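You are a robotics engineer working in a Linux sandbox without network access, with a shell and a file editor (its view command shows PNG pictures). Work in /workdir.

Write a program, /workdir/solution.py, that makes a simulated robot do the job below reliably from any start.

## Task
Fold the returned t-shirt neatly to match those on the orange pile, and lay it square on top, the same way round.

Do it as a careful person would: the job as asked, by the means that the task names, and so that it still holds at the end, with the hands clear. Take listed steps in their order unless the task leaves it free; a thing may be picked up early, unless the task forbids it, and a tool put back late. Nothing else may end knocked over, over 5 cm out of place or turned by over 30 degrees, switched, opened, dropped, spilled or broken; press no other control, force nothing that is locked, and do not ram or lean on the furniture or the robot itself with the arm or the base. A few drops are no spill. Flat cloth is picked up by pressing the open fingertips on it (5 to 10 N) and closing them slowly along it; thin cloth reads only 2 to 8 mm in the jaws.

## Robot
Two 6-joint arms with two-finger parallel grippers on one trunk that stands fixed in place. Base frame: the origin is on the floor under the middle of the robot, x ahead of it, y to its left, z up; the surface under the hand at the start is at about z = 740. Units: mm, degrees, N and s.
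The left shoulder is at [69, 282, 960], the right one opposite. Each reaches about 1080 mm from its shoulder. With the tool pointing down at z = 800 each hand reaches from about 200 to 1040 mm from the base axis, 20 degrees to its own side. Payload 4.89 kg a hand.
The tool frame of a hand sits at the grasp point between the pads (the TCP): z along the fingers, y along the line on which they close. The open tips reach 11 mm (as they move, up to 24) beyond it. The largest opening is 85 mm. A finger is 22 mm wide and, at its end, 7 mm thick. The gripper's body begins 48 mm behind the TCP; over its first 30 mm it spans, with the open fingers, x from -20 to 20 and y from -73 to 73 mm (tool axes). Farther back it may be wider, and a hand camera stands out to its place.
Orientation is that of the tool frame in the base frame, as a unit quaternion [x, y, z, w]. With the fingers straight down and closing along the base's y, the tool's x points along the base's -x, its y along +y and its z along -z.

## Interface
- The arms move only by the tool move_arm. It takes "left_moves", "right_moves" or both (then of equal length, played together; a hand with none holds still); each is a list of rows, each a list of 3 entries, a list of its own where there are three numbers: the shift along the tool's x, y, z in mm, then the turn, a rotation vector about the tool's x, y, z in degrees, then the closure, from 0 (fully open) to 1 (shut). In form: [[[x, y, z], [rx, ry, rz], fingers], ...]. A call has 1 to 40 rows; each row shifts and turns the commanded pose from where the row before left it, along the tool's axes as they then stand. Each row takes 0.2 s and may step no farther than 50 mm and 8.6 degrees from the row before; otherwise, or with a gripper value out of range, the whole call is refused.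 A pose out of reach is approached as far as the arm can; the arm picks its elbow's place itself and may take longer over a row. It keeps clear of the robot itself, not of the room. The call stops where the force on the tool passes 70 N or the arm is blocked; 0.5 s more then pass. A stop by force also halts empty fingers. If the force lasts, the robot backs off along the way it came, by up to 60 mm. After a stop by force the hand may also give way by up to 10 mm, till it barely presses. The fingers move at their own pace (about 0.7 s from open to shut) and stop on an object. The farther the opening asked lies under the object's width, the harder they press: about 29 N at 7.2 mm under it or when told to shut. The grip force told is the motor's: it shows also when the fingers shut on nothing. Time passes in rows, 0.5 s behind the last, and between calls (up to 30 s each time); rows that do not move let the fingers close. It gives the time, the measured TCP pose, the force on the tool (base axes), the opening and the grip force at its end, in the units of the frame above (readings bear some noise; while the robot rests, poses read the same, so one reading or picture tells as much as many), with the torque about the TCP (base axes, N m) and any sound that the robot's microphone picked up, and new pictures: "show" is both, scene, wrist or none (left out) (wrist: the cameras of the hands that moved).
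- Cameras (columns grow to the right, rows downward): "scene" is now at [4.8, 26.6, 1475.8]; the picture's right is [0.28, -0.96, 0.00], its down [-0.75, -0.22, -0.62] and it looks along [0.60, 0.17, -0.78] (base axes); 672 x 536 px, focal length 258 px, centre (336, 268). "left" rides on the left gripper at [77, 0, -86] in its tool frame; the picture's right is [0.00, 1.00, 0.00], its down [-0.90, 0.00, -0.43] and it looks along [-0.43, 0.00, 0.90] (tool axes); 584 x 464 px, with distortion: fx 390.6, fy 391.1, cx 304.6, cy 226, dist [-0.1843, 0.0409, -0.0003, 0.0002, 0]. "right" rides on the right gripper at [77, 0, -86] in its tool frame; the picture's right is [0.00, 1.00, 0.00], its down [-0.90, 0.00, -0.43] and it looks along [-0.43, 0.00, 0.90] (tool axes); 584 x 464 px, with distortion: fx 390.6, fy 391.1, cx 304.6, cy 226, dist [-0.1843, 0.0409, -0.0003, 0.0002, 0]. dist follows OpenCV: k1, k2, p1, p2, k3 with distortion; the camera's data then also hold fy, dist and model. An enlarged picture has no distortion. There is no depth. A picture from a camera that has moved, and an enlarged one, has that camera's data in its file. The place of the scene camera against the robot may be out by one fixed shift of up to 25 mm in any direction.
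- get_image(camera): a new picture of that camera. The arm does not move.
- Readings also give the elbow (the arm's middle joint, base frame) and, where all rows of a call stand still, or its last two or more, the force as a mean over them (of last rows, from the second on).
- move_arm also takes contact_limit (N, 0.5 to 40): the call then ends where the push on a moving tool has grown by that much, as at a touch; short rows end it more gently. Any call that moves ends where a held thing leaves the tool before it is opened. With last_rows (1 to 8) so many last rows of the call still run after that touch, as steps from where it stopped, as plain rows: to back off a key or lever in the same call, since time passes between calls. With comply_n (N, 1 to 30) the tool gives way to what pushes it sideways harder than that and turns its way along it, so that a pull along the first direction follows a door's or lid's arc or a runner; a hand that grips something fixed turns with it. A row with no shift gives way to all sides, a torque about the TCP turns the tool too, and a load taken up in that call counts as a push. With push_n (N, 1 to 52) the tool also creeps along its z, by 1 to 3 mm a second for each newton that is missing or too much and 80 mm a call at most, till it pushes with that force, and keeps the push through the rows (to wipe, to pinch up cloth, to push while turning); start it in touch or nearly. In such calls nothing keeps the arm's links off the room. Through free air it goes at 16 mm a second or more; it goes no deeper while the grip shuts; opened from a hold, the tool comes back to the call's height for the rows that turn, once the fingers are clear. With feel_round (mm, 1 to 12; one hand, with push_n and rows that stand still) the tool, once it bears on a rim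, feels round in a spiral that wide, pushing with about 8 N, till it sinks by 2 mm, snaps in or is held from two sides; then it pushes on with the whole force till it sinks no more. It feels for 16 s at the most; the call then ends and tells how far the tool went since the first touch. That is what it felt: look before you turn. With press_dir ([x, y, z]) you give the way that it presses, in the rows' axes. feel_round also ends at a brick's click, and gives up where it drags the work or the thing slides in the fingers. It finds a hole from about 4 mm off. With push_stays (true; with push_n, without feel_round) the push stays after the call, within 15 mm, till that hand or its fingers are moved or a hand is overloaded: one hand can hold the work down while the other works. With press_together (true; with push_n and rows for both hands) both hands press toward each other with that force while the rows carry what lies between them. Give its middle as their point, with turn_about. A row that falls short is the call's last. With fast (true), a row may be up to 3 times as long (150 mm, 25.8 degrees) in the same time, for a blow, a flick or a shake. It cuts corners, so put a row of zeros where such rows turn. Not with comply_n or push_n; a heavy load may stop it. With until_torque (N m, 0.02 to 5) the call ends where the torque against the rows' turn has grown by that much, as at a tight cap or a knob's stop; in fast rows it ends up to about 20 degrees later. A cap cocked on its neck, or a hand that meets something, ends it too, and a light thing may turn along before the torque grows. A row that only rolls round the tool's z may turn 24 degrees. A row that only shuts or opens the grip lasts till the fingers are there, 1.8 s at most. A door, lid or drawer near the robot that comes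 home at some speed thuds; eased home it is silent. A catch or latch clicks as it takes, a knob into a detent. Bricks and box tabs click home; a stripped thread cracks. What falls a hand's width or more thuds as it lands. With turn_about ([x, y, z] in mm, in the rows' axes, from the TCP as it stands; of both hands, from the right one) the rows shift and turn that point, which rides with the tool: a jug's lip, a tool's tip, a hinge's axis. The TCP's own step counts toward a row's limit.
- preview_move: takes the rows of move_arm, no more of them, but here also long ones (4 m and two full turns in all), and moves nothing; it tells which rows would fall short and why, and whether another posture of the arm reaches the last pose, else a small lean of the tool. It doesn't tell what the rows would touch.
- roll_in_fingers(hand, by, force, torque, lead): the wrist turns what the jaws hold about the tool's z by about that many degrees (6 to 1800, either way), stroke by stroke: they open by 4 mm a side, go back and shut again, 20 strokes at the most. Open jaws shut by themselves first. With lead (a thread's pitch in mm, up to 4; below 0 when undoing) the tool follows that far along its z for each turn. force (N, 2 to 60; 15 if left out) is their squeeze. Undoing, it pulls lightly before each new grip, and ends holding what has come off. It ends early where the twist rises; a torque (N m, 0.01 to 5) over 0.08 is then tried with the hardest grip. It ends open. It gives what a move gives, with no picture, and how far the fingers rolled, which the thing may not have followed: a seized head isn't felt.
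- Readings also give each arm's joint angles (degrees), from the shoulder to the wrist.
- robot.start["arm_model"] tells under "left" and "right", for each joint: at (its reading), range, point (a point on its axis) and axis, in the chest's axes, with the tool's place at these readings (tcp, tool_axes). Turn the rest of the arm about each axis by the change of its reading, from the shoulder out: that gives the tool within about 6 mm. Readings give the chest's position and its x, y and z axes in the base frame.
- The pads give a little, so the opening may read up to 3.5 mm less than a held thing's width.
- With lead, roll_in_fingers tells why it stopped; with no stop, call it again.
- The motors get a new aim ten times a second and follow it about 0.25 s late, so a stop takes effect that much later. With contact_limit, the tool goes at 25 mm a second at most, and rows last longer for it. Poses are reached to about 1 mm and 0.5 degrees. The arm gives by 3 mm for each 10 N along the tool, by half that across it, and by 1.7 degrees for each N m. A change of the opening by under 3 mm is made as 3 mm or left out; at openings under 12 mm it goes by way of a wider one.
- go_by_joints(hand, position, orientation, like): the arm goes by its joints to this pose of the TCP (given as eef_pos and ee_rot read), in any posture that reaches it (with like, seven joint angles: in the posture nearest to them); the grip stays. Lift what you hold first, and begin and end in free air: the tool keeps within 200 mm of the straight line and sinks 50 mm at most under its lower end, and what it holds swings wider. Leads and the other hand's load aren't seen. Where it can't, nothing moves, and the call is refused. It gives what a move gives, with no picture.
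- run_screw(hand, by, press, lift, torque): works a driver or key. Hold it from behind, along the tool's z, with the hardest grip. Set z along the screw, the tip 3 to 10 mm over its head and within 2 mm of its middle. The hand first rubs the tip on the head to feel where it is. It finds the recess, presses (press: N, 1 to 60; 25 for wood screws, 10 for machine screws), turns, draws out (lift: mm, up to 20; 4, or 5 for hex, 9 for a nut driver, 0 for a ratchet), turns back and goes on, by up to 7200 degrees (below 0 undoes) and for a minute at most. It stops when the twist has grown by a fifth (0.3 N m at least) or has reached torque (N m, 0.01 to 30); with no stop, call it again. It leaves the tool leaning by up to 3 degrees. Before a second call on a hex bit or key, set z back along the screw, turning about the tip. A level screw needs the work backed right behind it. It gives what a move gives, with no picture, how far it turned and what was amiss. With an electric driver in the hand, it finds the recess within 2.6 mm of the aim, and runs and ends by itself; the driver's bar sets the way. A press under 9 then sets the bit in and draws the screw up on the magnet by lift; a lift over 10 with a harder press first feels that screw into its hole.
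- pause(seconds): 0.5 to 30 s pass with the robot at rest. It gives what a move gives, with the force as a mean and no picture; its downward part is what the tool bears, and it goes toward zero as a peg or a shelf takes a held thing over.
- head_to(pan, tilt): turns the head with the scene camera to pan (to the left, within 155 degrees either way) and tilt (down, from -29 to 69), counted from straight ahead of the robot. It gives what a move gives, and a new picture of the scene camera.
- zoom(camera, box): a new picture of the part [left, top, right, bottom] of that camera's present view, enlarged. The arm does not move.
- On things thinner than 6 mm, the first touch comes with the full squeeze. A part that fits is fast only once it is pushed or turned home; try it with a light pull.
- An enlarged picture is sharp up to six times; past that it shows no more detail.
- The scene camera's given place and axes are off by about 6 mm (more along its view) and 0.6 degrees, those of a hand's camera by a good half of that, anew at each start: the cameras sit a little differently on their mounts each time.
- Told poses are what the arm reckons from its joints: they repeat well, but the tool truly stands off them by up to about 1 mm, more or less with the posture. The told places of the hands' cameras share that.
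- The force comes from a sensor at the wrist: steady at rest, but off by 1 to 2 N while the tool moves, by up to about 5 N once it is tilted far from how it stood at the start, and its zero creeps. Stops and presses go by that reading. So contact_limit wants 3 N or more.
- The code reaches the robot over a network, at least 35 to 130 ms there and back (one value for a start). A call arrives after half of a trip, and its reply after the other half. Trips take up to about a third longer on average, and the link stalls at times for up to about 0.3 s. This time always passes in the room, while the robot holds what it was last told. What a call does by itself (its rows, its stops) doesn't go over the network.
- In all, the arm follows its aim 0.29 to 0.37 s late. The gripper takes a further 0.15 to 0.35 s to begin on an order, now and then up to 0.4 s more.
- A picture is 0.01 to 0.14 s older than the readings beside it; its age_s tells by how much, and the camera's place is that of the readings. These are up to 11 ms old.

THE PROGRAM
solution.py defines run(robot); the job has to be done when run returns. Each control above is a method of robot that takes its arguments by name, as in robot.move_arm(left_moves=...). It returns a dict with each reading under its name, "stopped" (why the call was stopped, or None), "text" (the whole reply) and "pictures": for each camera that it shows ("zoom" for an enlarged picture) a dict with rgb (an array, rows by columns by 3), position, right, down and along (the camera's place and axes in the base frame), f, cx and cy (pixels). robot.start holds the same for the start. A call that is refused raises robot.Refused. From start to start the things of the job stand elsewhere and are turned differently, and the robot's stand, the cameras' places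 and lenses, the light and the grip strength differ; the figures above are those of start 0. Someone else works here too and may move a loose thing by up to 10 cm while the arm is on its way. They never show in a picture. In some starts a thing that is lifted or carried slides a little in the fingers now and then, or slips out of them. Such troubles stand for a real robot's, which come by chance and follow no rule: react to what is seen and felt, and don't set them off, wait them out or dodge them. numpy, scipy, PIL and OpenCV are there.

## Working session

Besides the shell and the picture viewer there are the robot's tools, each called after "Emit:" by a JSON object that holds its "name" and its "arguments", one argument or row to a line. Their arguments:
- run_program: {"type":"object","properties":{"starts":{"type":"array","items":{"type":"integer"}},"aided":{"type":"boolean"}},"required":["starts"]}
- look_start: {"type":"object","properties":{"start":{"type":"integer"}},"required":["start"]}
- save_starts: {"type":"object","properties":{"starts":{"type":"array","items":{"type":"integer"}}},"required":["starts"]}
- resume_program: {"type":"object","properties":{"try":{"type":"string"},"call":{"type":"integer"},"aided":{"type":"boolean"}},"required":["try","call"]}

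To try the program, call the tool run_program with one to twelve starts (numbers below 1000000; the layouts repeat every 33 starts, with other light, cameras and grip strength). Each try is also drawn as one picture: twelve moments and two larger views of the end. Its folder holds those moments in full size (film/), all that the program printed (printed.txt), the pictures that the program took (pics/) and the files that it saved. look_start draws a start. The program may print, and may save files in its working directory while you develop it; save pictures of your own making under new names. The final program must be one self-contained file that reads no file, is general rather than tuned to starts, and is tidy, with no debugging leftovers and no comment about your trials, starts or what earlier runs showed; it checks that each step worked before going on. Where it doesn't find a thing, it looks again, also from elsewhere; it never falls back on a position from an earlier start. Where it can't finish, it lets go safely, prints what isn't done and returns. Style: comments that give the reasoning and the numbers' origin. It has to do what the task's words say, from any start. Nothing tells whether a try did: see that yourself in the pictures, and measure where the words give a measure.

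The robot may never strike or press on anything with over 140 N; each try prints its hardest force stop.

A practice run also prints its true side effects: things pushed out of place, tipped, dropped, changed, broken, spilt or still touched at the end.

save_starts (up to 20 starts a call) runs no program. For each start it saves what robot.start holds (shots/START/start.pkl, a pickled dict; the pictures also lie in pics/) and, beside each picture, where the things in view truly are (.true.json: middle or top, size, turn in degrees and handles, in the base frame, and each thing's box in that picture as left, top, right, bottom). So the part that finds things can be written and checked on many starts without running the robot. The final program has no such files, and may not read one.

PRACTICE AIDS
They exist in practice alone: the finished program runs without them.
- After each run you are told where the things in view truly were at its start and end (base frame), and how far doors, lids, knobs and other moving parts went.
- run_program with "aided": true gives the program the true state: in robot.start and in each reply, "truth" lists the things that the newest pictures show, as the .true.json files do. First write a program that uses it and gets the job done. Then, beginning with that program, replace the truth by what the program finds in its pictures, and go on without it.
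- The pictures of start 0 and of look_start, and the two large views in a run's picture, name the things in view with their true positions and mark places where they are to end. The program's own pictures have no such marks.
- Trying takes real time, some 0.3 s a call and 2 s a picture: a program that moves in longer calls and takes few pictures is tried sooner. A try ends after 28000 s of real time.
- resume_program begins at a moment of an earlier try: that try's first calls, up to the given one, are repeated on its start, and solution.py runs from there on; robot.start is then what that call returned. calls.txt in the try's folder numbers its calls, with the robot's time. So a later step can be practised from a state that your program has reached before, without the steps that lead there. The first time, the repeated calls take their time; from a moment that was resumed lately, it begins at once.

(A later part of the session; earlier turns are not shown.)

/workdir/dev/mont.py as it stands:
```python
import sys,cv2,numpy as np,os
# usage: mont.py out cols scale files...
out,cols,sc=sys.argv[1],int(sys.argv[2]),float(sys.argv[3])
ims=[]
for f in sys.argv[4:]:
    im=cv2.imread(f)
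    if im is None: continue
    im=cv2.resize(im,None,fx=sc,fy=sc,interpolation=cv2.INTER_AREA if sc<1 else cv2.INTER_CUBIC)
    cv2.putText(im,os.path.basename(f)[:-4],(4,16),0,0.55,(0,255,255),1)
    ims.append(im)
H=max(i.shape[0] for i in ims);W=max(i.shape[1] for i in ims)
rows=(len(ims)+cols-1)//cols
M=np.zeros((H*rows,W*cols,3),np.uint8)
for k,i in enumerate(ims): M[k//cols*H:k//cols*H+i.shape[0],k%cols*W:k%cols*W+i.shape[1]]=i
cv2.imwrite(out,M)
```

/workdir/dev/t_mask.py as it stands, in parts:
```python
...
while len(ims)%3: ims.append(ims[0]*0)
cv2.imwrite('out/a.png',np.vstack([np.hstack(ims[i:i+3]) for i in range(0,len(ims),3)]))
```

Emit:
{"name": "run_program", "arguments": {
  "starts": [0,1,3,7,9,11,12,15,16,19,24,32],
  "aided": true
}}

```text
start 0: the program ran to its end; ended at 241 s after 124 calls; force stops 0; side effects: none; picture: runs/013_start0/film.png
truly, at the start (base frame, mm): returned t-shirt middle [566.0, 115.0, 762.0], its own corners (two of the hem, then the upper outer ends) [[526.0, 138.0, 741.0], [559.0, 101.0, 762.0], [488.0, 187.0, 743.0], [530.0, 43.0, 741.0]], the middle of its top edge [672.0, 186.0, 744.0], 24% lying open
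truly, at the end (base frame, mm): returned t-shirt middle [738.0, -5.0, 752.0], its own corners (two of the hem, then the upper outer ends) [[838.0, 233.0, 752.0], [804.0, 6.0, 741.0], [561.0, -145.0, 743.0], [688.0, -10.0, 771.0]], the middle of its top edge [812.0, -171.0, 747.0], 43% lying open; folded orange t-shirt middle [703.0, -441.0, 771.0], turned -58.0 degrees; folded orange t-shirt middle [709.0, -436.0, 750.0], turned -61.0 degrees
table near 354 far 1068 ends 414 -800, 3 pictures
pile [ 701. -440.] dir 31.6 size 212 x 180 h 47.0 [([703.0, -441.0, 771.0], 32.0), ([709.0, -436.0, 750.0], 29.0)]
hang t=40 [[465, -209, 1148], [454, -186, 958], [511, -161, 880], [469, -221, 1239]] [563, -178, 1028] 0.12 1293.0
tail gap 0 342
hang t=70 [[454, 186, 777], [479, 108, 941], [494, 170, 1274], [559, 180, 798]] [481, 100, 1030] 0.1 1286.0
tail gap 1 470
span 520
stretched t=95 [[424, 261, 1073], [387, 36, 906], [396, -260, 1073], [424, 102, 771]] [408, -136, 855] 0.16 1085.0
draped match 0.87 fold (177, 72) free hem True
draped t=105 [[830, 235, 742], [640, 27, 756], [798, -264, 760], [517, 107, 746]] [590, -143, 742] 0.67 767.0
SETBACK no cloth where an end of the shirt should be
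hang t=136 [[520, -145, 1261], [515, -231, 1053], [537, -193, 830], [533, -102, 968]] [529, -156, 878] 0.1 1292.0
tail gap 0 388
hang t=166 [[492, 193, 787], [437, 133, 950], [498, 169, 1277], [508, 122, 830]] [590, 175, 1067] 0.08 1291.0
tail gap 1 470
span 498
stretched t=191 [[415, 251, 1070], [391, 33, 895], [398, -249, 1077], [434, 102, 791]] [427, -139, 881] 0.2 1092.0
draped match 0.81 fold (51, 0) free hem False
draped t=201 [[804, 253, 742], [623, 28, 757], [799, -251, 754], [531, 98, 745]] [632, -144, 742] 0.61 768.0
span 303
stretched t=221 [[384, 192, 1001], [393, 7, 1097], [484, -144, 806], [364, 0, 967]] [438, -159, 1062] 0.21 1101.0
draped match 0.58 fold (174, 16) free hem True
draped t=233 [[838, 233, 752], [804, 6, 741], [561, -145, 743], [688, -10, 771]] [812, -171, 747] 0.43 785.0
SETBACK the shirt did not come to lie smooth

start 1: the program ran to its end; ended at 229 s after 120 calls; force stops 0; side effects: none; picture: runs/013_start1/film.png
truly, at the start (base frame, mm): returned t-shirt middle [812.0, 62.0, 762.0], its own corners (two of the hem, then the upper outer ends) [[766.0, 68.0, 741.0], [810.0, 46.0, 762.0], [712.0, 100.0, 743.0], [804.0, -18.0, 741.0]], the middle of its top edge [883.0, 167.0, 744.0], 24% lying open
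truly, at the end (base frame, mm): returned t-shirt middle [747.0, 15.0, 748.0], its own corners (two of the hem, then the upper outer ends) [[535.0, -127.0, 744.0], [539.0, 147.0, 743.0], [839.0, 153.0, 742.0], [844.0, -54.0, 745.0]], the middle of its top edge [941.0, -11.0, 742.0], 74% lying open
table near 512 far 1210 ends 358 -844, 3 pictures
pile [ 841. -590.] dir 11.3 size 213 x 181 h 29.8 [([840.0, -588.0, 771.0], 12.0), ([850.0, -576.0, 750.0], 9.0)]
hang t=38 [[592, 101, 1134], [589, 168, 940], [644, 127, 883], [660, 110, 1151]] [697, 147, 1031] 0.11 1293.0
tail gap 0 344
hang t=66 [[618, -187, 775], [659, -81, 942], [637, -169, 1278], [708, -154, 813]] [648, -120, 1045] 0.11 1286.0
tail gap 1 454
span 489
stretched t=92 [[534, -246, 1088], [520, -38, 884], [537, 244, 1078], [565, -169, 860]] [552, 79, 906] 0.2 1090.0
draped match 0.72 fold (57, -24) free hem True
draped t=103 [[926, -257, 765], [736, -50, 761], [925, 233, 755], [750, -180, 741]] [775, 74, 742] 0.49 771.0
SETBACK no cloth where an end of the shirt should be
hang t=132 [[681, -169, 799], [586, -115, 962], [643, -167, 1287], [627, -146, 835]] [691, -121, 1065] 0.08 1299.0
tail gap 0 428
hang t=161 [[629, 166, 1280], [607, 235, 1013], [657, 153, 808], [630, 126, 971]] [570, 191, 861] 0.1 1295.0
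tail gap 1 428
span 453
stretched t=183 [[531, -226, 1079], [529, -107, 833], [498, 203, 903], [522, 9, 921]] [533, 219, 1071] 0.2 1093.0
draped match 0.83 fold (60, -24) free hem True
draped t=194 [[928, -228, 750], [712, -121, 744], [745, 201, 750], [766, 6, 746]] [923, 203, 748] 0.56 774.0
span 278
stretched t=213 [[617, -140, 1181], [629, 141, 1192], [625, 162, 889], [670, -39, 923]] [668, -2, 825] 0.17 1214.0
print area 6180.0

start 3: the program ran to its end; ended at 165 s after 89 calls; force stops 0; side effects: none; picture: runs/013_start3/film.png
truly, at the start (base frame, mm): returned t-shirt middle [587.0, -184.0, 762.0], its own corners (two of the hem, then the upper outer ends) [[543.0, -171.0, 741.0], [582.0, -199.0, 762.0], [495.0, -130.0, 743.0], [566.0, -262.0, 741.0]], the middle of its top edge [675.0, -93.0, 744.0], 24% lying open; folded orange t-shirt middle [598.0, -839.0, 771.0], turned -100.0 degrees; folded orange t-shirt middle [608.0, -842.0, 750.0], turned -103.0 degrees
truly, at the end (base frame, mm): returned t-shirt middle [641.0, -161.0, 745.0], its own corners (two of the hem, then the upper outer ends) [[421.0, -330.0, 742.0], [413.0, -24.0, 752.0], [723.0, -4.0, 747.0], [712.0, -321.0, 741.0]], the middle of its top edge [839.0, -148.0, 742.0], 89% lying open
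table near 306 far 1012 ends 110 -1086, 3 pictures
pile [ 594. -843.] dir -10.5 size 214 x 182 h 42.6 [([598.0, -839.0, 771.0], -10.0), ([608.0, -842.0, 750.0], -13.0)]
hang t=38 [[447, -35, 1142], [460, -42, 957], [502, -52, 871], [461, -35, 1202]] [553, -43, 1012] 0.1 1288.0
tail gap 0 344
hang t=68 [[528, -311, 768], [487, -254, 940], [509, -342, 1278], [587, -322, 816]] [498, -311, 1050] 0.13 1288.0
tail gap 1 457
span 538
stretched t=93 [[409, -444, 1072], [384, -202, 896], [410, 96, 1080], [437, -280, 795]] [432, -39, 884] 0.21 1088.0
draped match 0.89 fold (132, -16) free hem False
draped t=104 [[798, -420, 743], [620, -191, 754], [800, 94, 748], [540, -274, 745]] [626, -28, 742] 0.61 767.0
span 383
stretched t=124 [[405, -338, 762], [418, -70, 745], [471, 55, 1002], [399, -366, 1073]] [366, -101, 1099] 0.2 1118.0
draped match 0.94 fold (6, -112) free hem True
draped t=134 [[508, -341, 742], [475, -38, 748], [767, 55, 748], [782, -355, 745]] [732, -100, 746] 0.74 771.0
span 289
stretched t=151 [[515, -319, 1186], [500, -28, 1199], [516, 7, 889], [512, -335, 867]] [558, -142, 811] 0.17 1209.0
print area 11752.0

start 7: the program ran to its end; ended at 137 s after 72 calls; force stops 0; side effects: none; picture: runs/013_start7/film.png
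truly, at the start (base frame, mm): returned t-shirt middle [663.0, 44.0, 762.0], its own corners (two of the hem, then the upper outer ends) [[623.0, 68.0, 741.0], [655.0, 31.0, 762.0], [586.0, 118.0, 743.0], [624.0, -27.0, 741.0]], the middle of its top edge [770.0, 112.0, 744.0], 24% lying open; folded orange t-shirt middle [695.0, -441.0, 771.0], turned -62.0 degrees; folded orange t-shirt middle [701.0, -436.0, 750.0], turned -64.0 degrees
truly, at the end (base frame, mm): returned t-shirt middle [697.0, -1.0, 745.0], its own corners (two of the hem, then the upper outer ends) [[851.0, -137.0, 761.0], [847.0, 141.0, 778.0], [563.0, 154.0, 757.0], [598.0, -233.0, 742.0]], the middle of its top edge [507.0, 4.0, 742.0], 82% lying open
table near 356 far 1060 ends 408 -776, 3 pictures
pile [ 687. -439.] dir 27.9 size 211 x 179 h 35.6 [([695.0, -441.0, 771.0], 28.0), ([701.0, -436.0, 750.0], 26.0)]
hang t=41 [[487, 117, 1152], [437, 160, 957], [509, 141, 874], [571, 120, 1143]] [575, 146, 1017] 0.12 1295.0
tail gap 0 341
hang t=70 [[539, -116, 793], [556, -83, 962], [515, -169, 1275], [535, -187, 804]] [564, -105, 1043] 0.11 1283.0
tail gap 1 413
span 448
stretched t=95 [[385, -179, 810], [380, 110, 806], [416, 223, 1075], [407, -241, 1058]] [452, -7, 980] 0.25 1095.0
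draped match 0.94 fold (177, 88) free hem True
draped t=106 [[521, -181, 753], [516, 128, 752], [812, 221, 748], [786, -244, 741]] [747, 5, 742] 0.72 769.0
span 280
stretched t=123 [[507, -142, 1197], [504, 140, 1200], [499, 138, 871], [498, -177, 870]] [555, 9, 802] 0.16 1211.0
print area 212.0

start 9: the program ran to its end; ended at 137 s after 72 calls; force stops 0; side effects: none; picture: runs/013_start9/film.png
truly, at the start (base frame, mm): returned t-shirt middle [567.0, -223.0, 762.0], its own corners (two of the hem, then the upper outer ends) [[521.0, -218.0, 741.0], [565.0, -239.0, 762.0], [466.0, -187.0, 743.0], [561.0, -304.0, 741.0]], the middle of its top edge [637.0, -117.0, 744.0], 24% lying open
truly, at the end (base frame, mm): returned t-shirt middle [754.0, -170.0, 748.0], its own corners (two of the hem, then the upper outer ends) [[843.0, -310.0, 770.0], [732.0, -193.0, 742.0], [500.0, -184.0, 752.0], [836.0, -34.0, 756.0]], the middle of its top edge [684.0, -15.0, 743.0], 62% lying open
table near 310 far 1010 ends 108 -1086, 3 pictures
pile [ 580. -896.] dir 27.0 size 210 x 178 h 35.9 [([583.0, -898.0, 771.0], 27.0), ([590.0, -893.0, 750.0], 25.0)]
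hang t=39 [[459, -63, 1158], [458, -43, 960], [524, -66, 885], [449, -38, 1205]] [567, -46, 1033] 0.11 1291.0
tail gap 0 336
hang t=70 [[498, -321, 781], [484, -247, 946], [509, -346, 1274], [571, -327, 812]] [504, -287, 1051] 0.11 1283.0
tail gap 1 422
span 474
stretched t=95 [[380, -424, 1086], [395, -215, 886], [409, 61, 1073], [425, -339, 834]] [424, -86, 887] 0.19 1096.0
draped match 0.85 fold (123, 16) free hem True
draped t=105 [[785, -441, 748], [601, -215, 754], [797, 48, 751], [580, -344, 741]] [631, -90, 742] 0.55 778.0
span 272
stretched t=125 [[503, -316, 1199], [547, -179, 1010], [576, -180, 783], [500, -42, 1194]] [541, -23, 977] 0.14 1223.0
print area 360.0

start 11: the program ran to its end; ended at 172 s after 89 calls; force stops 0; side effects: none; picture: runs/013_start11/film.png
truly, at the start (base frame, mm): returned t-shirt middle [742.0, 16.0, 762.0], its own corners (two of the hem, then the upper outer ends) [[704.0, 42.0, 741.0], [734.0, 3.0, 762.0], [669.0, 94.0, 743.0], [700.0, -53.0, 741.0]], the middle of its top edge [852.0, 79.0, 744.0], 24% lying open; folded orange t-shirt middle [786.0, -564.0, 771.0], turned -61.0 degrees; folded orange t-shirt middle [792.0, -560.0, 750.0], turned -64.0 degrees
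truly, at the end (base frame, mm): returned t-shirt middle [766.0, -3.0, 745.0], its own corners (two of the hem, then the upper outer ends) [[537.0, -159.0, 742.0], [551.0, 139.0, 744.0], [847.0, 150.0, 741.0], [893.0, -216.0, 750.0]], the middle of its top edge [958.0, 10.0, 742.0], 91% lying open
table near 512 far 1208 ends 310 -890, 3 pictures
pile [ 786. -568.] dir 28.4 size 213 x 181 h 34.8 [([786.0, -564.0, 771.0], 29.0), ([792.0, -560.0, 750.0], 26.0)]
hang t=44 [[589, 125, 1146], [568, 171, 952], [632, 106, 876], [687, 113, 1138]] [694, 164, 1012] 0.12 1286.0
tail gap 0 334
hang t=73 [[621, -167, 766], [656, -63, 942], [623, -170, 1275], [678, -151, 825]] [636, -121, 1063] 0.12 1284.0
tail gap 1 475
span 535
stretched t=97 [[525, -267, 1077], [505, -36, 905], [525, 269, 1078], [553, -101, 805]] [546, 139, 897] 0.21 1089.0
draped match 0.87 fold (54, 0) free hem False
draped t=108 [[917, -256, 742], [749, -24, 751], [913, 265, 751], [665, -95, 741]] [763, 148, 742] 0.6 761.0
span 343
stretched t=128 [[561, -169, 764], [542, 42, 745], [576, 236, 954], [517, -171, 1073]] [495, 100, 1078] 0.2 1102.0
draped match 0.85 fold (165, 120) free hem True
draped t=139 [[633, -174, 747], [579, 81, 746], [898, 156, 741], [899, -165, 747]] [884, 95, 752] 0.7 783.0
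span 302
stretched t=156 [[620, -151, 1188], [629, 151, 1188], [638, 174, 867], [704, -166, 870]] [680, 14, 814] 0.14 1199.0
print area 5508.0

start 12: the program crashed; ended at 128 s after 74 calls; force stops 1, the hardest at 70 N; side effects: none; picture: runs/013_start12/film.png
truly, at the start (base frame, mm): returned t-shirt middle [844.0, -78.0, 762.0], its own corners (two of the hem, then the upper outer ends) [[885.0, -99.0, 741.0], [851.0, -64.0, 762.0], [925.0, -147.0, 743.0], [878.0, -4.0, 741.0]], the middle of its top edge [741.0, -152.0, 744.0], 24% lying open
truly, at the end (base frame, mm): returned t-shirt middle [734.0, 24.0, 746.0], its own corners (two of the hem, then the upper outer ends) [[762.0, 245.0, 742.0], [630.0, 10.0, 741.0], [823.0, -226.0, 744.0], [568.0, 164.0, 745.0]], the middle of its top edge [630.0, -85.0, 742.0], 62% lying open; folded orange t-shirt middle [724.0, 553.0, 750.0], turned 100.0 degrees; folded orange t-shirt middle [734.0, 566.0, 771.0], turned 102.0 degrees
 -220, 1073], [381, 171, 866]] [374, -82, 926] 0.24 1093.0
draped match 0.83 fold (102, 16) free hem True
draped t=100 [[762, 245, 742], [630, 10, 741], [823, -226, 744], [568, 164, 745]] [630, -85, 742] 0.62 772.0
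SHORT t=108.5 ['left hand out of reach, approached as far as the arm can: row 3 (row 3: the arm would meet the other arm; short by 5.0 mm and 0.0 degrees)']
SETBACK the cloth could not be pinched
STOP t=128.1 stopped in row 4 (left hand): the force on the tool passed its limit at 70 N (the readings are from after the stop); the commanded pose is now the measured one
SHORT t=128.1 ['left hand out of reach, approached as far as the arm can: row 3 (row 3: the arm would meet the other arm; short by 29.0 mm and 0.0 degrees)']
Traceback (most recent call last):
  File "solution.py", line 874, in run
    spreading.spread(near)
    ~~~~~~~~~~~~~~~~^^^^^^
  File "solution.py", line 863, in spread
    self.take_cuffs(view, cloth, draped)
    ~~~~~~~~~~~~~~~^^^^^^^^^^^^^^^^^^^^^
  File "solution.py", line 817, in take_cuffs
    self.place.pinch(grips, view, thickness=25)
    ~~~~~~~~~~~~~~~~^^^^^^^^^^^^^^^^^^^^^^^^^^^
  File "solution.py", line 647, in pinch
    raise Setback("the cloth could not be pinched")
<run_path>.Setback: the cloth could not be pinched

During handling of the above exception, another exception occurred:

Traceback (most recent call last):
  File "solution.py", line 879, in run
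    place.put_down()
    ~~~~~~~~~~~~~~^^
  File "solution.py", line 679, in put_down
    arms.move({hand: [arms.at_height(hand, max(arms.pose[hand][2], 180)),
    ~~~~~~~~~^^^^^^^^^^^^^^^^^^^^^^^^^^^^^^^^^^^^^^^^^^^^^^^^^^^^^^^^^^^^
  File "solution.py", line 180, in move
    if self.play({hand: f[first:first + 40] for hand, f in frames.items()}, options):
       ~~~~~~~~~^^^^^^^^^^^^^^^^^^^^^^^^^^^^^^^^^^^^^^^^^^^^^^^^^^^^^^^^^^^^^^^^^^^^
  File "solution.py", line 213, in play
    raise Setback(f"a move fell short ({stop or 'blocked or out of reach'})")
<run_path>.Setback: a move fell short (stopped in row 4 (left hand): the force on the tool passed its limit at 70 N (the readings are from after the stop); the commanded pose is now the measured one)

start 15: the program ran to its end; ended at 137 s after 72 calls; force stops 0; side effects: none; picture: runs/013_start15/film.png
truly, at the start (base frame, mm): returned t-shirt middle [828.0, -218.0, 762.0], its own corners (two of the hem, then the upper outer ends) [[875.0, -219.0, 741.0], [828.0, -202.0, 762.0], [932.0, -244.0, 743.0], [827.0, -137.0, 741.0]], the middle of its top edge [769.0, -330.0, 744.0], 24% lying open
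truly, at the end (base frame, mm): returned t-shirt middle [640.0, -5.0, 745.0], its own corners (two of the hem, then the upper outer ends) [[413.0, -152.0, 742.0], [420.0, 147.0, 754.0], [717.0, 160.0, 741.0], [725.0, -169.0, 741.0]], the middle of its top edge [840.0, -10.0, 742.0], 91% lying open
table near 388 far 1088 ends 684 -504, 3 pictures
pile [853. 468.] dir 178.3 size 213 x 180 h 37.4 [([854.0, 467.0, 771.0], 179.0), ([844.0, 466.0, 750.0], 176.0)]
hang t=42 [[573, 215, 1156], [586, 179, 960], [510, 162, 865], [546, 228, 1208]] [469, 184, 1015] 0.13 1294.0
tail gap 0 358
hang t=70 [[576, -180, 780], [567, -94, 950], [522, -162, 1264], [509, -218, 799]] [480, -101, 1025] 0.11 1283.0
tail gap 1 456
span 489
stretched t=95 [[429, -153, 773], [420, 141, 789], [418, 248, 1060], [403, -246, 1080]] [385, -11, 993] 0.2 1093.0
draped match 0.93 fold (0, -80) free hem True
draped t=106 [[515, -163, 742], [532, 147, 752], [804, 233, 741], [791, -240, 754]] [711, -8, 746] 0.71 768.0
span 282
stretched t=123 [[498, -142, 1189], [505, 142, 1200], [518, 172, 874], [522, -159, 887]] [546, -14, 811] 0.18 1210.0
print area 8080.0

start 16: the program ran to its end; ended at 157 s after 89 calls; force stops 0; side effects: none; picture: runs/013_start16/film.png
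truly, at the start (base frame, mm): returned t-shirt middle [500.0, 118.0, 762.0], its own corners (two of the hem, then the upper outer ends) [[457.0, 137.0, 741.0], [493.0, 103.0, 762.0], [415.0, 183.0, 743.0], [469.0, 43.0, 741.0]], the middle of its top edge [598.0, 198.0, 744.0], 24% lying open; folded orange t-shirt middle [555.0, -369.0, 771.0], turned -118.0 degrees; folded orange t-shirt middle [564.0, -365.0, 750.0], turned -120.0 degrees
truly, at the end (base frame, mm): returned t-shirt middle [707.0, 48.0, 746.0], its own corners (two of the hem, then the upper outer ends) [[847.0, -98.0, 767.0], [845.0, 193.0, 751.0], [623.0, 260.0, 754.0], [618.0, -177.0, 748.0]], the middle of its top edge [522.0, 46.0, 743.0], 79% lying open
table near 262 far 960 ends 454 -742, 3 pictures
pile [ 557. -367.] dir -27.8 size 213 x 180 h 37.2 [([555.0, -369.0, 771.0], -28.0), ([564.0, -365.0, 750.0], -30.0)]
hang t=36 [[473, 176, 1132], [455, 236, 945], [495, 206, 890], [451, 183, 1198]] [570, 192, 1038] 0.12 1294.0
tail gap 0 351
hang t=63 [[527, -154, 779], [416, -118, 954], [512, -123, 1270], [480, -133, 804]] [495, -61, 1030] 0.09 1286.0
tail gap 1 459
span 509
stretched t=89 [[395, -211, 1069], [379, 0, 933], [412, 302, 1071], [385, -62, 777]] [414, 179, 859] 0.19 1086.0
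draped match 0.94 fold (45, 32) free hem False
draped t=99 [[791, -208, 756], [653, 3, 755], [807, 285, 752], [502, -63, 750]] [594, 181, 742] 0.71 762.0
span 422
stretched t=118 [[437, -105, 769], [432, 190, 761], [448, 283, 1078], [399, -164, 1081]] [344, 84, 1048] 0.26 1095.0
draped match 0.93 fold (177, 88) free hem True
draped t=128 [[528, -103, 748], [512, 197, 742], [827, 271, 756], [791, -161, 750]] [721, 85, 746] 0.7 771.0
span 278
stretched t=145 [[503, -92, 1194], [503, 187, 1188], [523, 230, 880], [500, -108, 890]] [550, 51, 817] 0.18 1212.0
print area 672.0

start 19: the program ran to its end; ended at 313 s after 164 calls; force stops 0; side effects: none; picture: runs/013_start19/film.png
truly, at the start (base frame, mm): returned t-shirt middle [573.0, -41.0, 762.0], its own corners (two of the hem, then the upper outer ends) [[527.0, -38.0, 741.0], [572.0, -57.0, 762.0], [470.0, -10.0, 743.0], [571.0, -122.0, 741.0]], the middle of its top edge [636.0, 69.0, 744.0], 24% lying open; folded orange t-shirt middle [504.0, -644.0, 771.0], turned -121.0 degrees; folded orange t-shirt middle [512.0, -641.0, 750.0], turned -124.0 degrees
truly, at the end (base frame, mm): returned t-shirt middle [635.0, 2.0, 746.0], its own corners (two of the hem, then the upper outer ends) [[427.0, -162.0, 743.0], [415.0, 114.0, 754.0], [718.0, 174.0, 741.0], [737.0, -194.0, 741.0]], the middle of its top edge [819.0, 35.0, 742.0], 86% lying open
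table near 308 far 1008 ends 258 -938, 3 pictures
pile [ 500. -645.] dir -31.3 size 212 x 180 h 39.4 [([504.0, -644.0, 771.0], -31.0), ([512.0, -641.0, 750.0], -34.0)]
hang t=41 [[466, 103, 1124], [458, 133, 937], [504, 110, 889], [539, 82, 1153]] [575, 108, 1037] 0.12 1290.0
tail gap 0 336
hang t=70 [[522, -206, 759], [470, -131, 922], [518, -194, 1274], [612, -202, 806]] [516, -146, 1035] 0.11 1283.0
tail gap 1 494
span 538
stretched t=94 [[412, -296, 1085], [388, -73, 909], [419, 243, 1070], [400, -148, 797]] [427, 95, 874] 0.18 1085.0
draped match 0.94 fold (135, -24) free hem False
draped t=105 [[803, -296, 759], [627, -65, 749], [811, 222, 741], [517, -134, 744]] [615, 108, 742] 0.66 769.0
span 401
stretched t=124 [[432, -180, 765], [441, 95, 742], [439, 229, 1041], [402, -227, 1071]] [355, 32, 1052] 0.24 1093.0
draped match 0.92 fold (6, -104) free hem True
draped t=135 [[518, -190, 744], [491, 103, 742], [833, 212, 741], [791, -213, 746]] [731, 32, 746] 0.71 774.0
STOP t=146.6 stopped in row 5 (left hand): the held thing left the tool; the commanded pose is now the measured one
SETBACK a move fell short (stopped in row 5 (left hand): the held thing left the tool; the commanded pose is now the measured one)
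hang t=179 [[466, -204, 776], [533, -208, 943], [520, -197, 1272], [543, -148, 825]] [577, -226, 1063] 0.09 1290.0
tail gap 0 474
hang t=218 [[519, 145, 1274], [497, 67, 989], [427, 123, 759], [590, 186, 920]] [517, 218, 823] 0.11 1278.0
tail gap 1 488
span 520
stretched t=242 [[418, -286, 1077], [383, -58, 899], [393, 246, 1083], [433, -103, 804]] [434, 134, 910] 0.22 1092.0
draped match 0.86 fold (54, 0) free hem False
draped t=253 [[809, -280, 744], [615, -58, 751], [784, 239, 750], [536, -98, 748]] [654, 135, 742] 0.57 764.0
span 321
stretched t=271 [[471, -181, 764], [419, 10, 748], [494, 145, 909], [400, -188, 1079]] [387, 86, 1070] 0.19 1088.0
draped match 0.81 fold (24, -120) free hem True
draped t=282 [[525, -224, 742], [451, 30, 749], [692, 168, 749], [783, -177, 748]] [778, 84, 756] 0.72 778.0
span 272
stretched t=299 [[515, -165, 1187], [503, 109, 1202], [531, 111, 886], [543, -180, 875]] [556, 19, 829] 0.17 1202.0
print area 8552.0

start 24: the program ran to its end; ended at 165 s after 89 calls; force stops 0; side effects: none; picture: runs/013_start24/film.png
truly, at the start (base frame, mm): returned t-shirt middle [662.0, 83.0, 762.0], its own corners (two of the hem, then the upper outer ends) [[618.0, 97.0, 741.0], [657.0, 67.0, 762.0], [570.0, 137.0, 743.0], [640.0, 5.0, 741.0]], the middle of its top edge [751.0, 173.0, 744.0], 24% lying open
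truly, at the end (base frame, mm): returned t-shirt middle [639.0, 12.0, 746.0], its own corners (two of the hem, then the upper outer ends) [[416.0, -138.0, 744.0], [416.0, 157.0, 744.0], [725.0, 167.0, 741.0], [726.0, -162.0, 741.0]], the middle of its top edge [835.0, 23.0, 742.0], 90% lying open
table near 362 far 1056 ends 364 -836, 3 pictures
pile [ 548. -513.] dir 18.1 size 213 x 179 h 37.3 [([550.0, -512.0, 771.0], 18.0), ([559.0, -501.0, 750.0], 15.0)]
hang t=42 [[468, 120, 1147], [464, 145, 960], [529, 116, 884], [465, 146, 1195]] [575, 138, 1032] 0.12 1293.0
tail gap 0 337
hang t=70 [[484, -125, 781], [525, -101, 950], [501, -170, 1276], [554, -198, 806]] [561, -116, 1044] 0.1 1290.0
tail gap 1 471
span 529
stretched t=94 [[411, -265, 1077], [436, -27, 909], [401, 265, 1080], [402, -109, 795]] [419, 135, 874] 0.18 1095.0
draped match 0.91 fold (45, 24) free hem False
draped t=105 [[810, -251, 742], [662, -31, 742], [797, 262, 745], [510, -99, 749]] [607, 144, 742] 0.66 768.0
span 405
stretched t=124 [[433, -131, 760], [437, 157, 781], [429, 233, 1060], [398, -202, 1079]] [343, 49, 1064] 0.27 1093.0
draped match 0.86 fold (0, -64) free hem True
draped t=134 [[516, -141, 742], [545, 170, 742], [837, 224, 744], [790, -204, 754]] [727, 42, 746] 0.65 772.0
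span 303
stretched t=151 [[497, -150, 1192], [500, 156, 1189], [520, 167, 877], [526, -165, 883]] [541, 20, 820] 0.18 1202.0
print area 6640.0

start 32: the program ran to its end; ended at 163 s after 89 calls; force stops 0; side effects: none; picture: runs/013_start32/film.png
truly, at the start (base frame, mm): returned t-shirt middle [755.0, 49.0, 762.0], its own corners (two of the hem, then the upper outer ends) [[718.0, 77.0, 741.0], [745.0, 36.0, 762.0], [687.0, 131.0, 743.0], [708.0, -17.0, 741.0]], the middle of its top edge [869.0, 103.0, 744.0], 24% lying open
truly, at the end (base frame, mm): returned t-shirt middle [759.0, 5.0, 745.0], its own corners (two of the hem, then the upper outer ends) [[541.0, -153.0, 746.0], [533.0, 140.0, 753.0], [840.0, 157.0, 741.0], [847.0, -166.0, 741.0]], the middle of its top edge [957.0, 18.0, 742.0], 88% lying open
table near 508 far 1214 ends 416 -780, 3 pictures
pile [ 801. -526.] dir 14.3 size 212 x 180 h 37.1 [([807.0, -532.0, 771.0], 14.0), ([817.0, -519.0, 750.0], 12.0)]
hang t=42 [[593, 125, 1158], [565, 212, 965], [612, 184, 875], [696, 135, 1139]] [684, 180, 1017] 0.12 1296.0
tail gap 0 363
hang t=69 [[594, -186, 778], [620, -92, 935], [631, -166, 1283], [708, -184, 815]] [655, -100, 1051] 0.1 1290.0
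tail gap 1 479
span 521
stretched t=93 [[530, -260, 1073], [506, -39, 906], [533, 262, 1082], [566, -111, 799]] [546, 131, 883] 0.2 1092.0
draped match 0.85 fold (132, -16) free hem False
draped t=103 [[935, -249, 742], [750, -37, 755], [924, 256, 750], [662, -116, 742]] [743, 130, 742] 0.61 766.0
span 384
stretched t=121 [[548, -154, 762], [513, 107, 743], [522, 247, 1023], [524, -191, 1074]] [474, 63, 1092] 0.22 1115.0
draped match 0.90 fold (6, -112) free hem True
draped t=131 [[622, -165, 742], [594, 131, 753], [922, 245, 748], [922, -184, 756]] [851, 56, 746] 0.73 777.0
span 278
stretched t=148 [[622, -138, 1189], [622, 141, 1200], [653, 167, 869], [634, -166, 881]] [671, 20, 814] 0.15 1210.0
print area 5796.0
```

```bash
cd /workdir; ls runs/013_start0; tail -1 runs/013_start0/calls_log.txt;  tail -1 runs/013_start19/calls_log.txt; cat > dev/m.sh <<'E'
#!/bin/bash
# m.sh RUN pattern cols scale : montage of saved views over all starts
cd /workdir
python3 - "$@" <<'P'
import sys,glob,cv2,numpy as np,re
run,pat,cols,sc=sys.argv[1],sys.argv[2],int(sys.argv[3]),float(sys.argv[4])
fs=[f for f in glob.glob(f'runs/{run}*/*.jpg') if re.search(pat,f)]
fs.sort(key=lambda f:(f.split('/')[1][:3],int(f.split('start')[1].split('/')[0]),f))
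ims=[]
for f in fs:
    im=cv2.imread(f); im=cv2.resize(im,None,fx=sc,fy=sc,interpolation=cv2.INTER_AREA if sc<1 else cv2.INTER_CUBIC)
    cv2.putText(im,f.split('start')[1][:-4],(4,14),0,0.5,(0,255,255),1); ims.append(im)
H=max(i.shape[0] for i in ims);W=max(i.shape[1] for i in ims)
M=np.zeros((H*((len(ims)+cols-1)//cols),W*cols,3),np.uint8)
for k,i in enumerate(ims): M[k//cols*H:k//cols*H+i.shape[0],k%cols*W:k%cols*W+i.shape[1]]=i
cv2.imwrite('out/a.png',M); print(len(ims),M.shape)
P
E
chmod +x dev/m.sh; dev/m.sh 013 draped 6 0.85
```

```text
calls.txt
calls_log.txt
film
film.png
pics
printed.txt
solution.py
v01_survey.jpg
v02_pile.jpg
v03_heap.jpg
v03_heap.pkl
v04_tail.jpg
v04_tail.pkl
v05_tail.jpg
v05_tail.pkl
v06_draped.jpg
v06_draped.pkl
v07_heap.jpg
v07_heap.pkl
v08_tail.jpg
v08_tail.pkl
v09_tail.jpg
v09_tail.pkl
v10_draped.jpg
v10_draped.pkl
v11_cuffs.jpg
v11_cuffs.pkl
v12_draped.jpg
v12_draped.pkl
t=241.1 real=1088 r [520, -430, 330, 90, 0, 0] miss 3.3 F[-0.1, -0.2, 0.8] open 85.0 gf 0 | 
t=312.6 real=1280 l [640, 163, 400, -90, 0, 0] miss 1.5 F[-0.3, -0.4, -0.4] open 85.1 gf 0 | r [640, -217, 400, 90, 0, 0] miss 0.8 F[-1.1, 0.1, -0.5] open 84.7 gf 0 | 
23 (1192, 1938, 3)
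```

View /workdir/out/a.png

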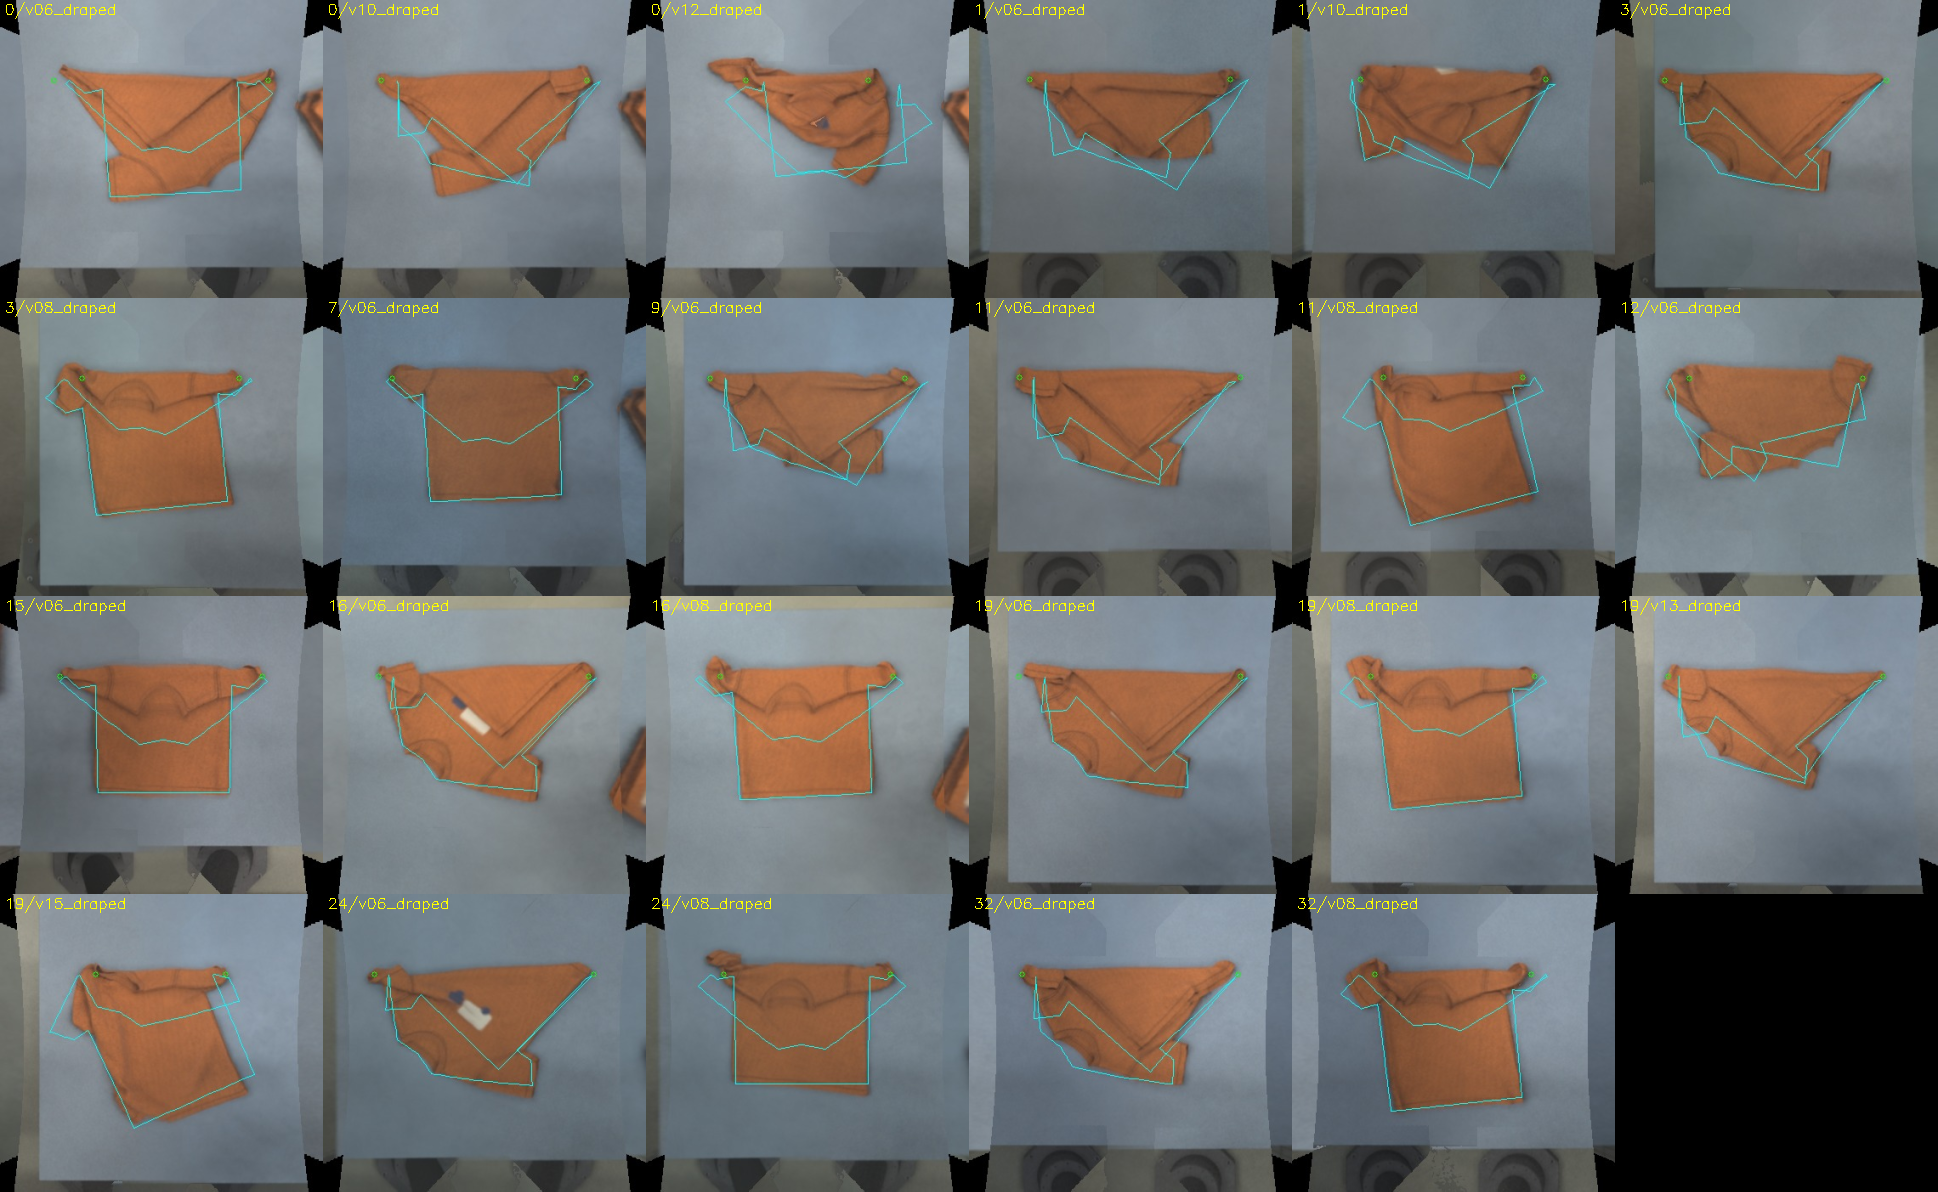

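```bash
cd /workdir; dev/m.sh 013 flat 5 1.0; cp out/a.png out/b.png; dev/m.sh 013 pile 6 1.4
```

```text
10 (700, 1900, 3)
12 (560, 1680, 3)
```

View /workdir/out/b.png

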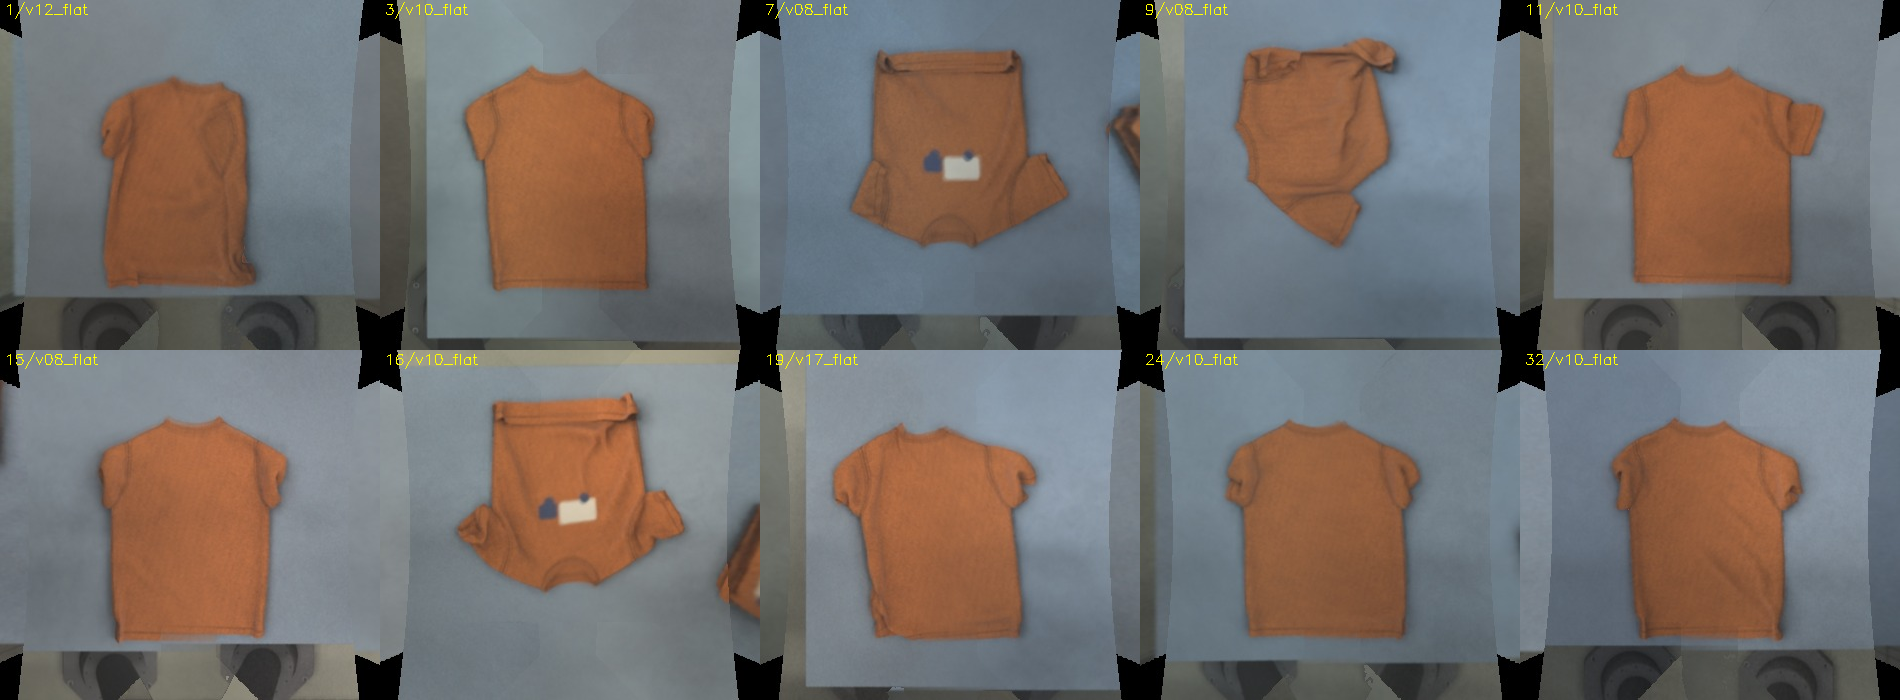

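View /workdir/out/a.png

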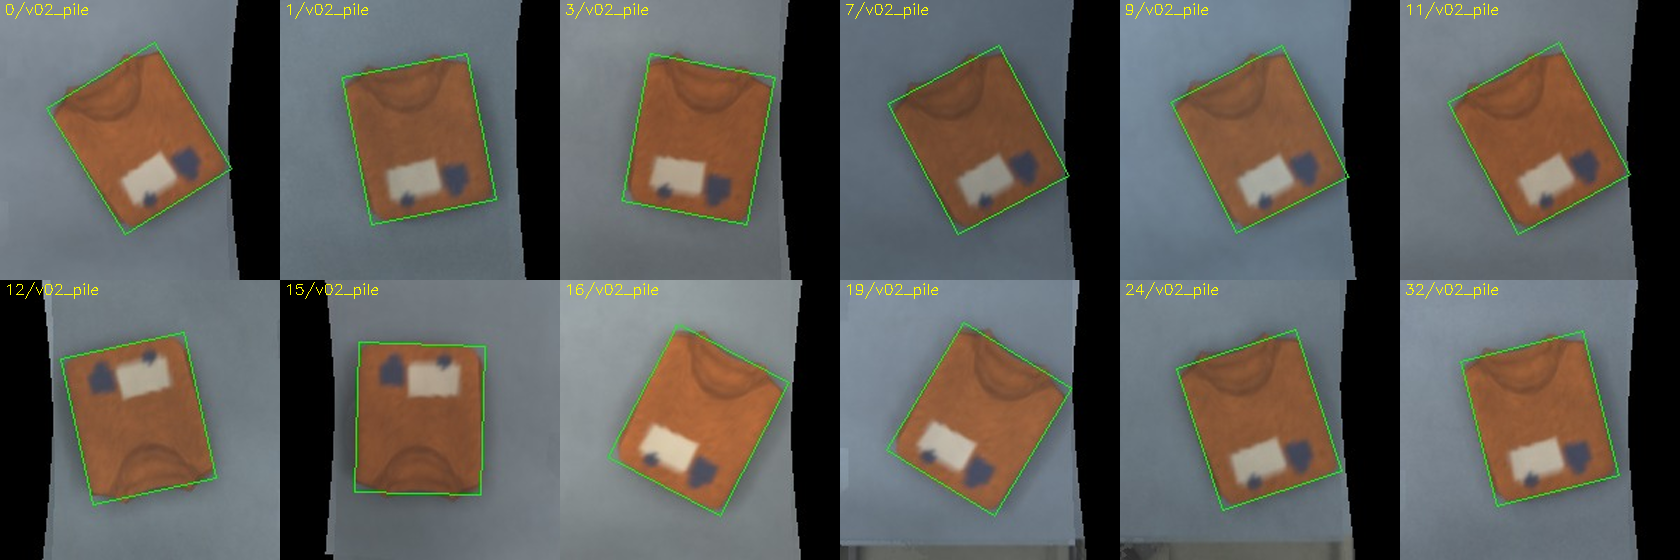

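```bash
cd /workdir; fs=""; for s in 7 16 15 3; do fs="$fs $(ls runs/013_start$s/pics/*scene.png | tail -1)"; done; echo $fs; python3 dev/mont.py out/a.png 4 0.72 $fs; cp out/a.png out/b.png; dev/m.sh 013 'start(0|12|3|7|16)/.*(hem|cuffs|tail)' 7 0.7; tail -12 runs/013_start12/calls_log.txt | cut -c1-330
```

```text
runs/013_start7/pics/081_scene.png runs/013_start16/pics/099_scene.png runs/013_start15/pics/080_scene.png runs/013_start3/pics/099_scene.png
19 (735, 1862, 3)
t=113.5 real=559 l [589, 158, 29, 52, 0, 0] miss 1.8 F[0.6, 5.8, 0.5] open 46.1 gf 0 | r [595, 81, 29, 83, 0, 0] miss 2.1 F[0.0, -5.4, 0.0] open 46.1 gf 0 | 
t=114.7 real=560 l [589, 158, -8, 52, 0, 0] miss 33.6 F[1.5, 1.1, -0.3] open 46.1 gf 0 | stopped in row 3 (left hand): the force on the tool changed by as much as was asked (hand on the other arm); the commanded pose now lies on the row's line, as far along as the tool got
t=115.8 real=561 r [595, 81, -8, 83, 0, 0] miss 32.8 F[0.0, -0.4, -0.2] open 46.1 gf 0 | stopped in row 3 (right hand): the force on the tool changed by as much as was asked; the commanded pose now lies on the row's line, as far along as the tool got
t=117.5 real=563 l [590, 160, 25, 52, 0, 0] miss 1.1 F[0.3, 2.7, -0.3] open 0.0 gf 17 | r [596, 78, 24, 83, 0, 0] miss 0.7 F[-0.3, -2.7, 0.4] open 0.0 gf 13 | 
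t=118.3 real=563 l [590, 160, 40, 52, 0, 0] miss 1.3 F[0.7, 2.6, -0.4] open 0.0 gf 17 | r [596, 78, 39, 83, 0, 0] miss 0.5 F[-0.2, -2.0, 0.4] open 0.0 gf 13 | 
t=119.8 real=565 l [595, 153, 29, 52, 0, 0] miss 1.7 F[1.6, 9.4, 0.0] open 46.4 gf 0 | r [603, 81, 29, 83, 0, 0] miss 1.4 F[-1.1, -8.8, 0.7] open 46.4 gf 0 | 
t=120.9 real=566 l [595, 153, -8, 52, 0, 0] miss 34.7 F[1.4, -0.2, -0.2] open 46.4 gf 0 | stopped in row 3 (left hand): the force on the tool changed by as much as was asked (hand on the other arm); the commanded pose now lies on the row's line, as far along as the tool got
t=122.3 real=570 r [603, 81, -8, 83, 0, 0] miss 26.9 F[0.0, -1.7, 0.1] open 46.4 gf 0 | stopped in row 4 (right hand): the force on the tool changed by as much as was asked (hand on the other arm); the commanded pose now lies on the row's line, as far along as the tool got
t=123.9 real=575 l [597, 153, 26, 52, 0, -4] miss 1.8 F[0.1, 1.7, -0.3] open 0.0 gf 17 | r [603, 79, 18, 83, 0, 3] miss 0.9 F[0.4, -1.4, 0.6] open 0.0 gf 16 | 
t=124.8 real=576 l [597, 153, 41, 52, 0, -4] miss 2.0 F[-0.6, 3.2, -0.9] open 0.0 gf 17 | r [603, 79, 33, 83, 0, 3] miss 1.1 F[0.5, -3.1, 0.8] open 0.0 gf 16 | 
t=126.8 real=578 l [597, 153, 41, 52, 0, -4] miss 2.0 F[0.4, 2.1, -0.5] open 85.2 gf 0 | 
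t=128.1 real=579 l [520, 430, 330, -90, 0, 0] miss 356.7 F[0.1, 0.4, -0.1] open 85.2 gf 0 | stopped in row 4 (left hand): the force on the tool passed its limit at 70 N (the readings are from after the stop); the commanded pose is now the measured oneleft hand out of reach, approached as far as the arm can: row 3 (row 3: the arm
```

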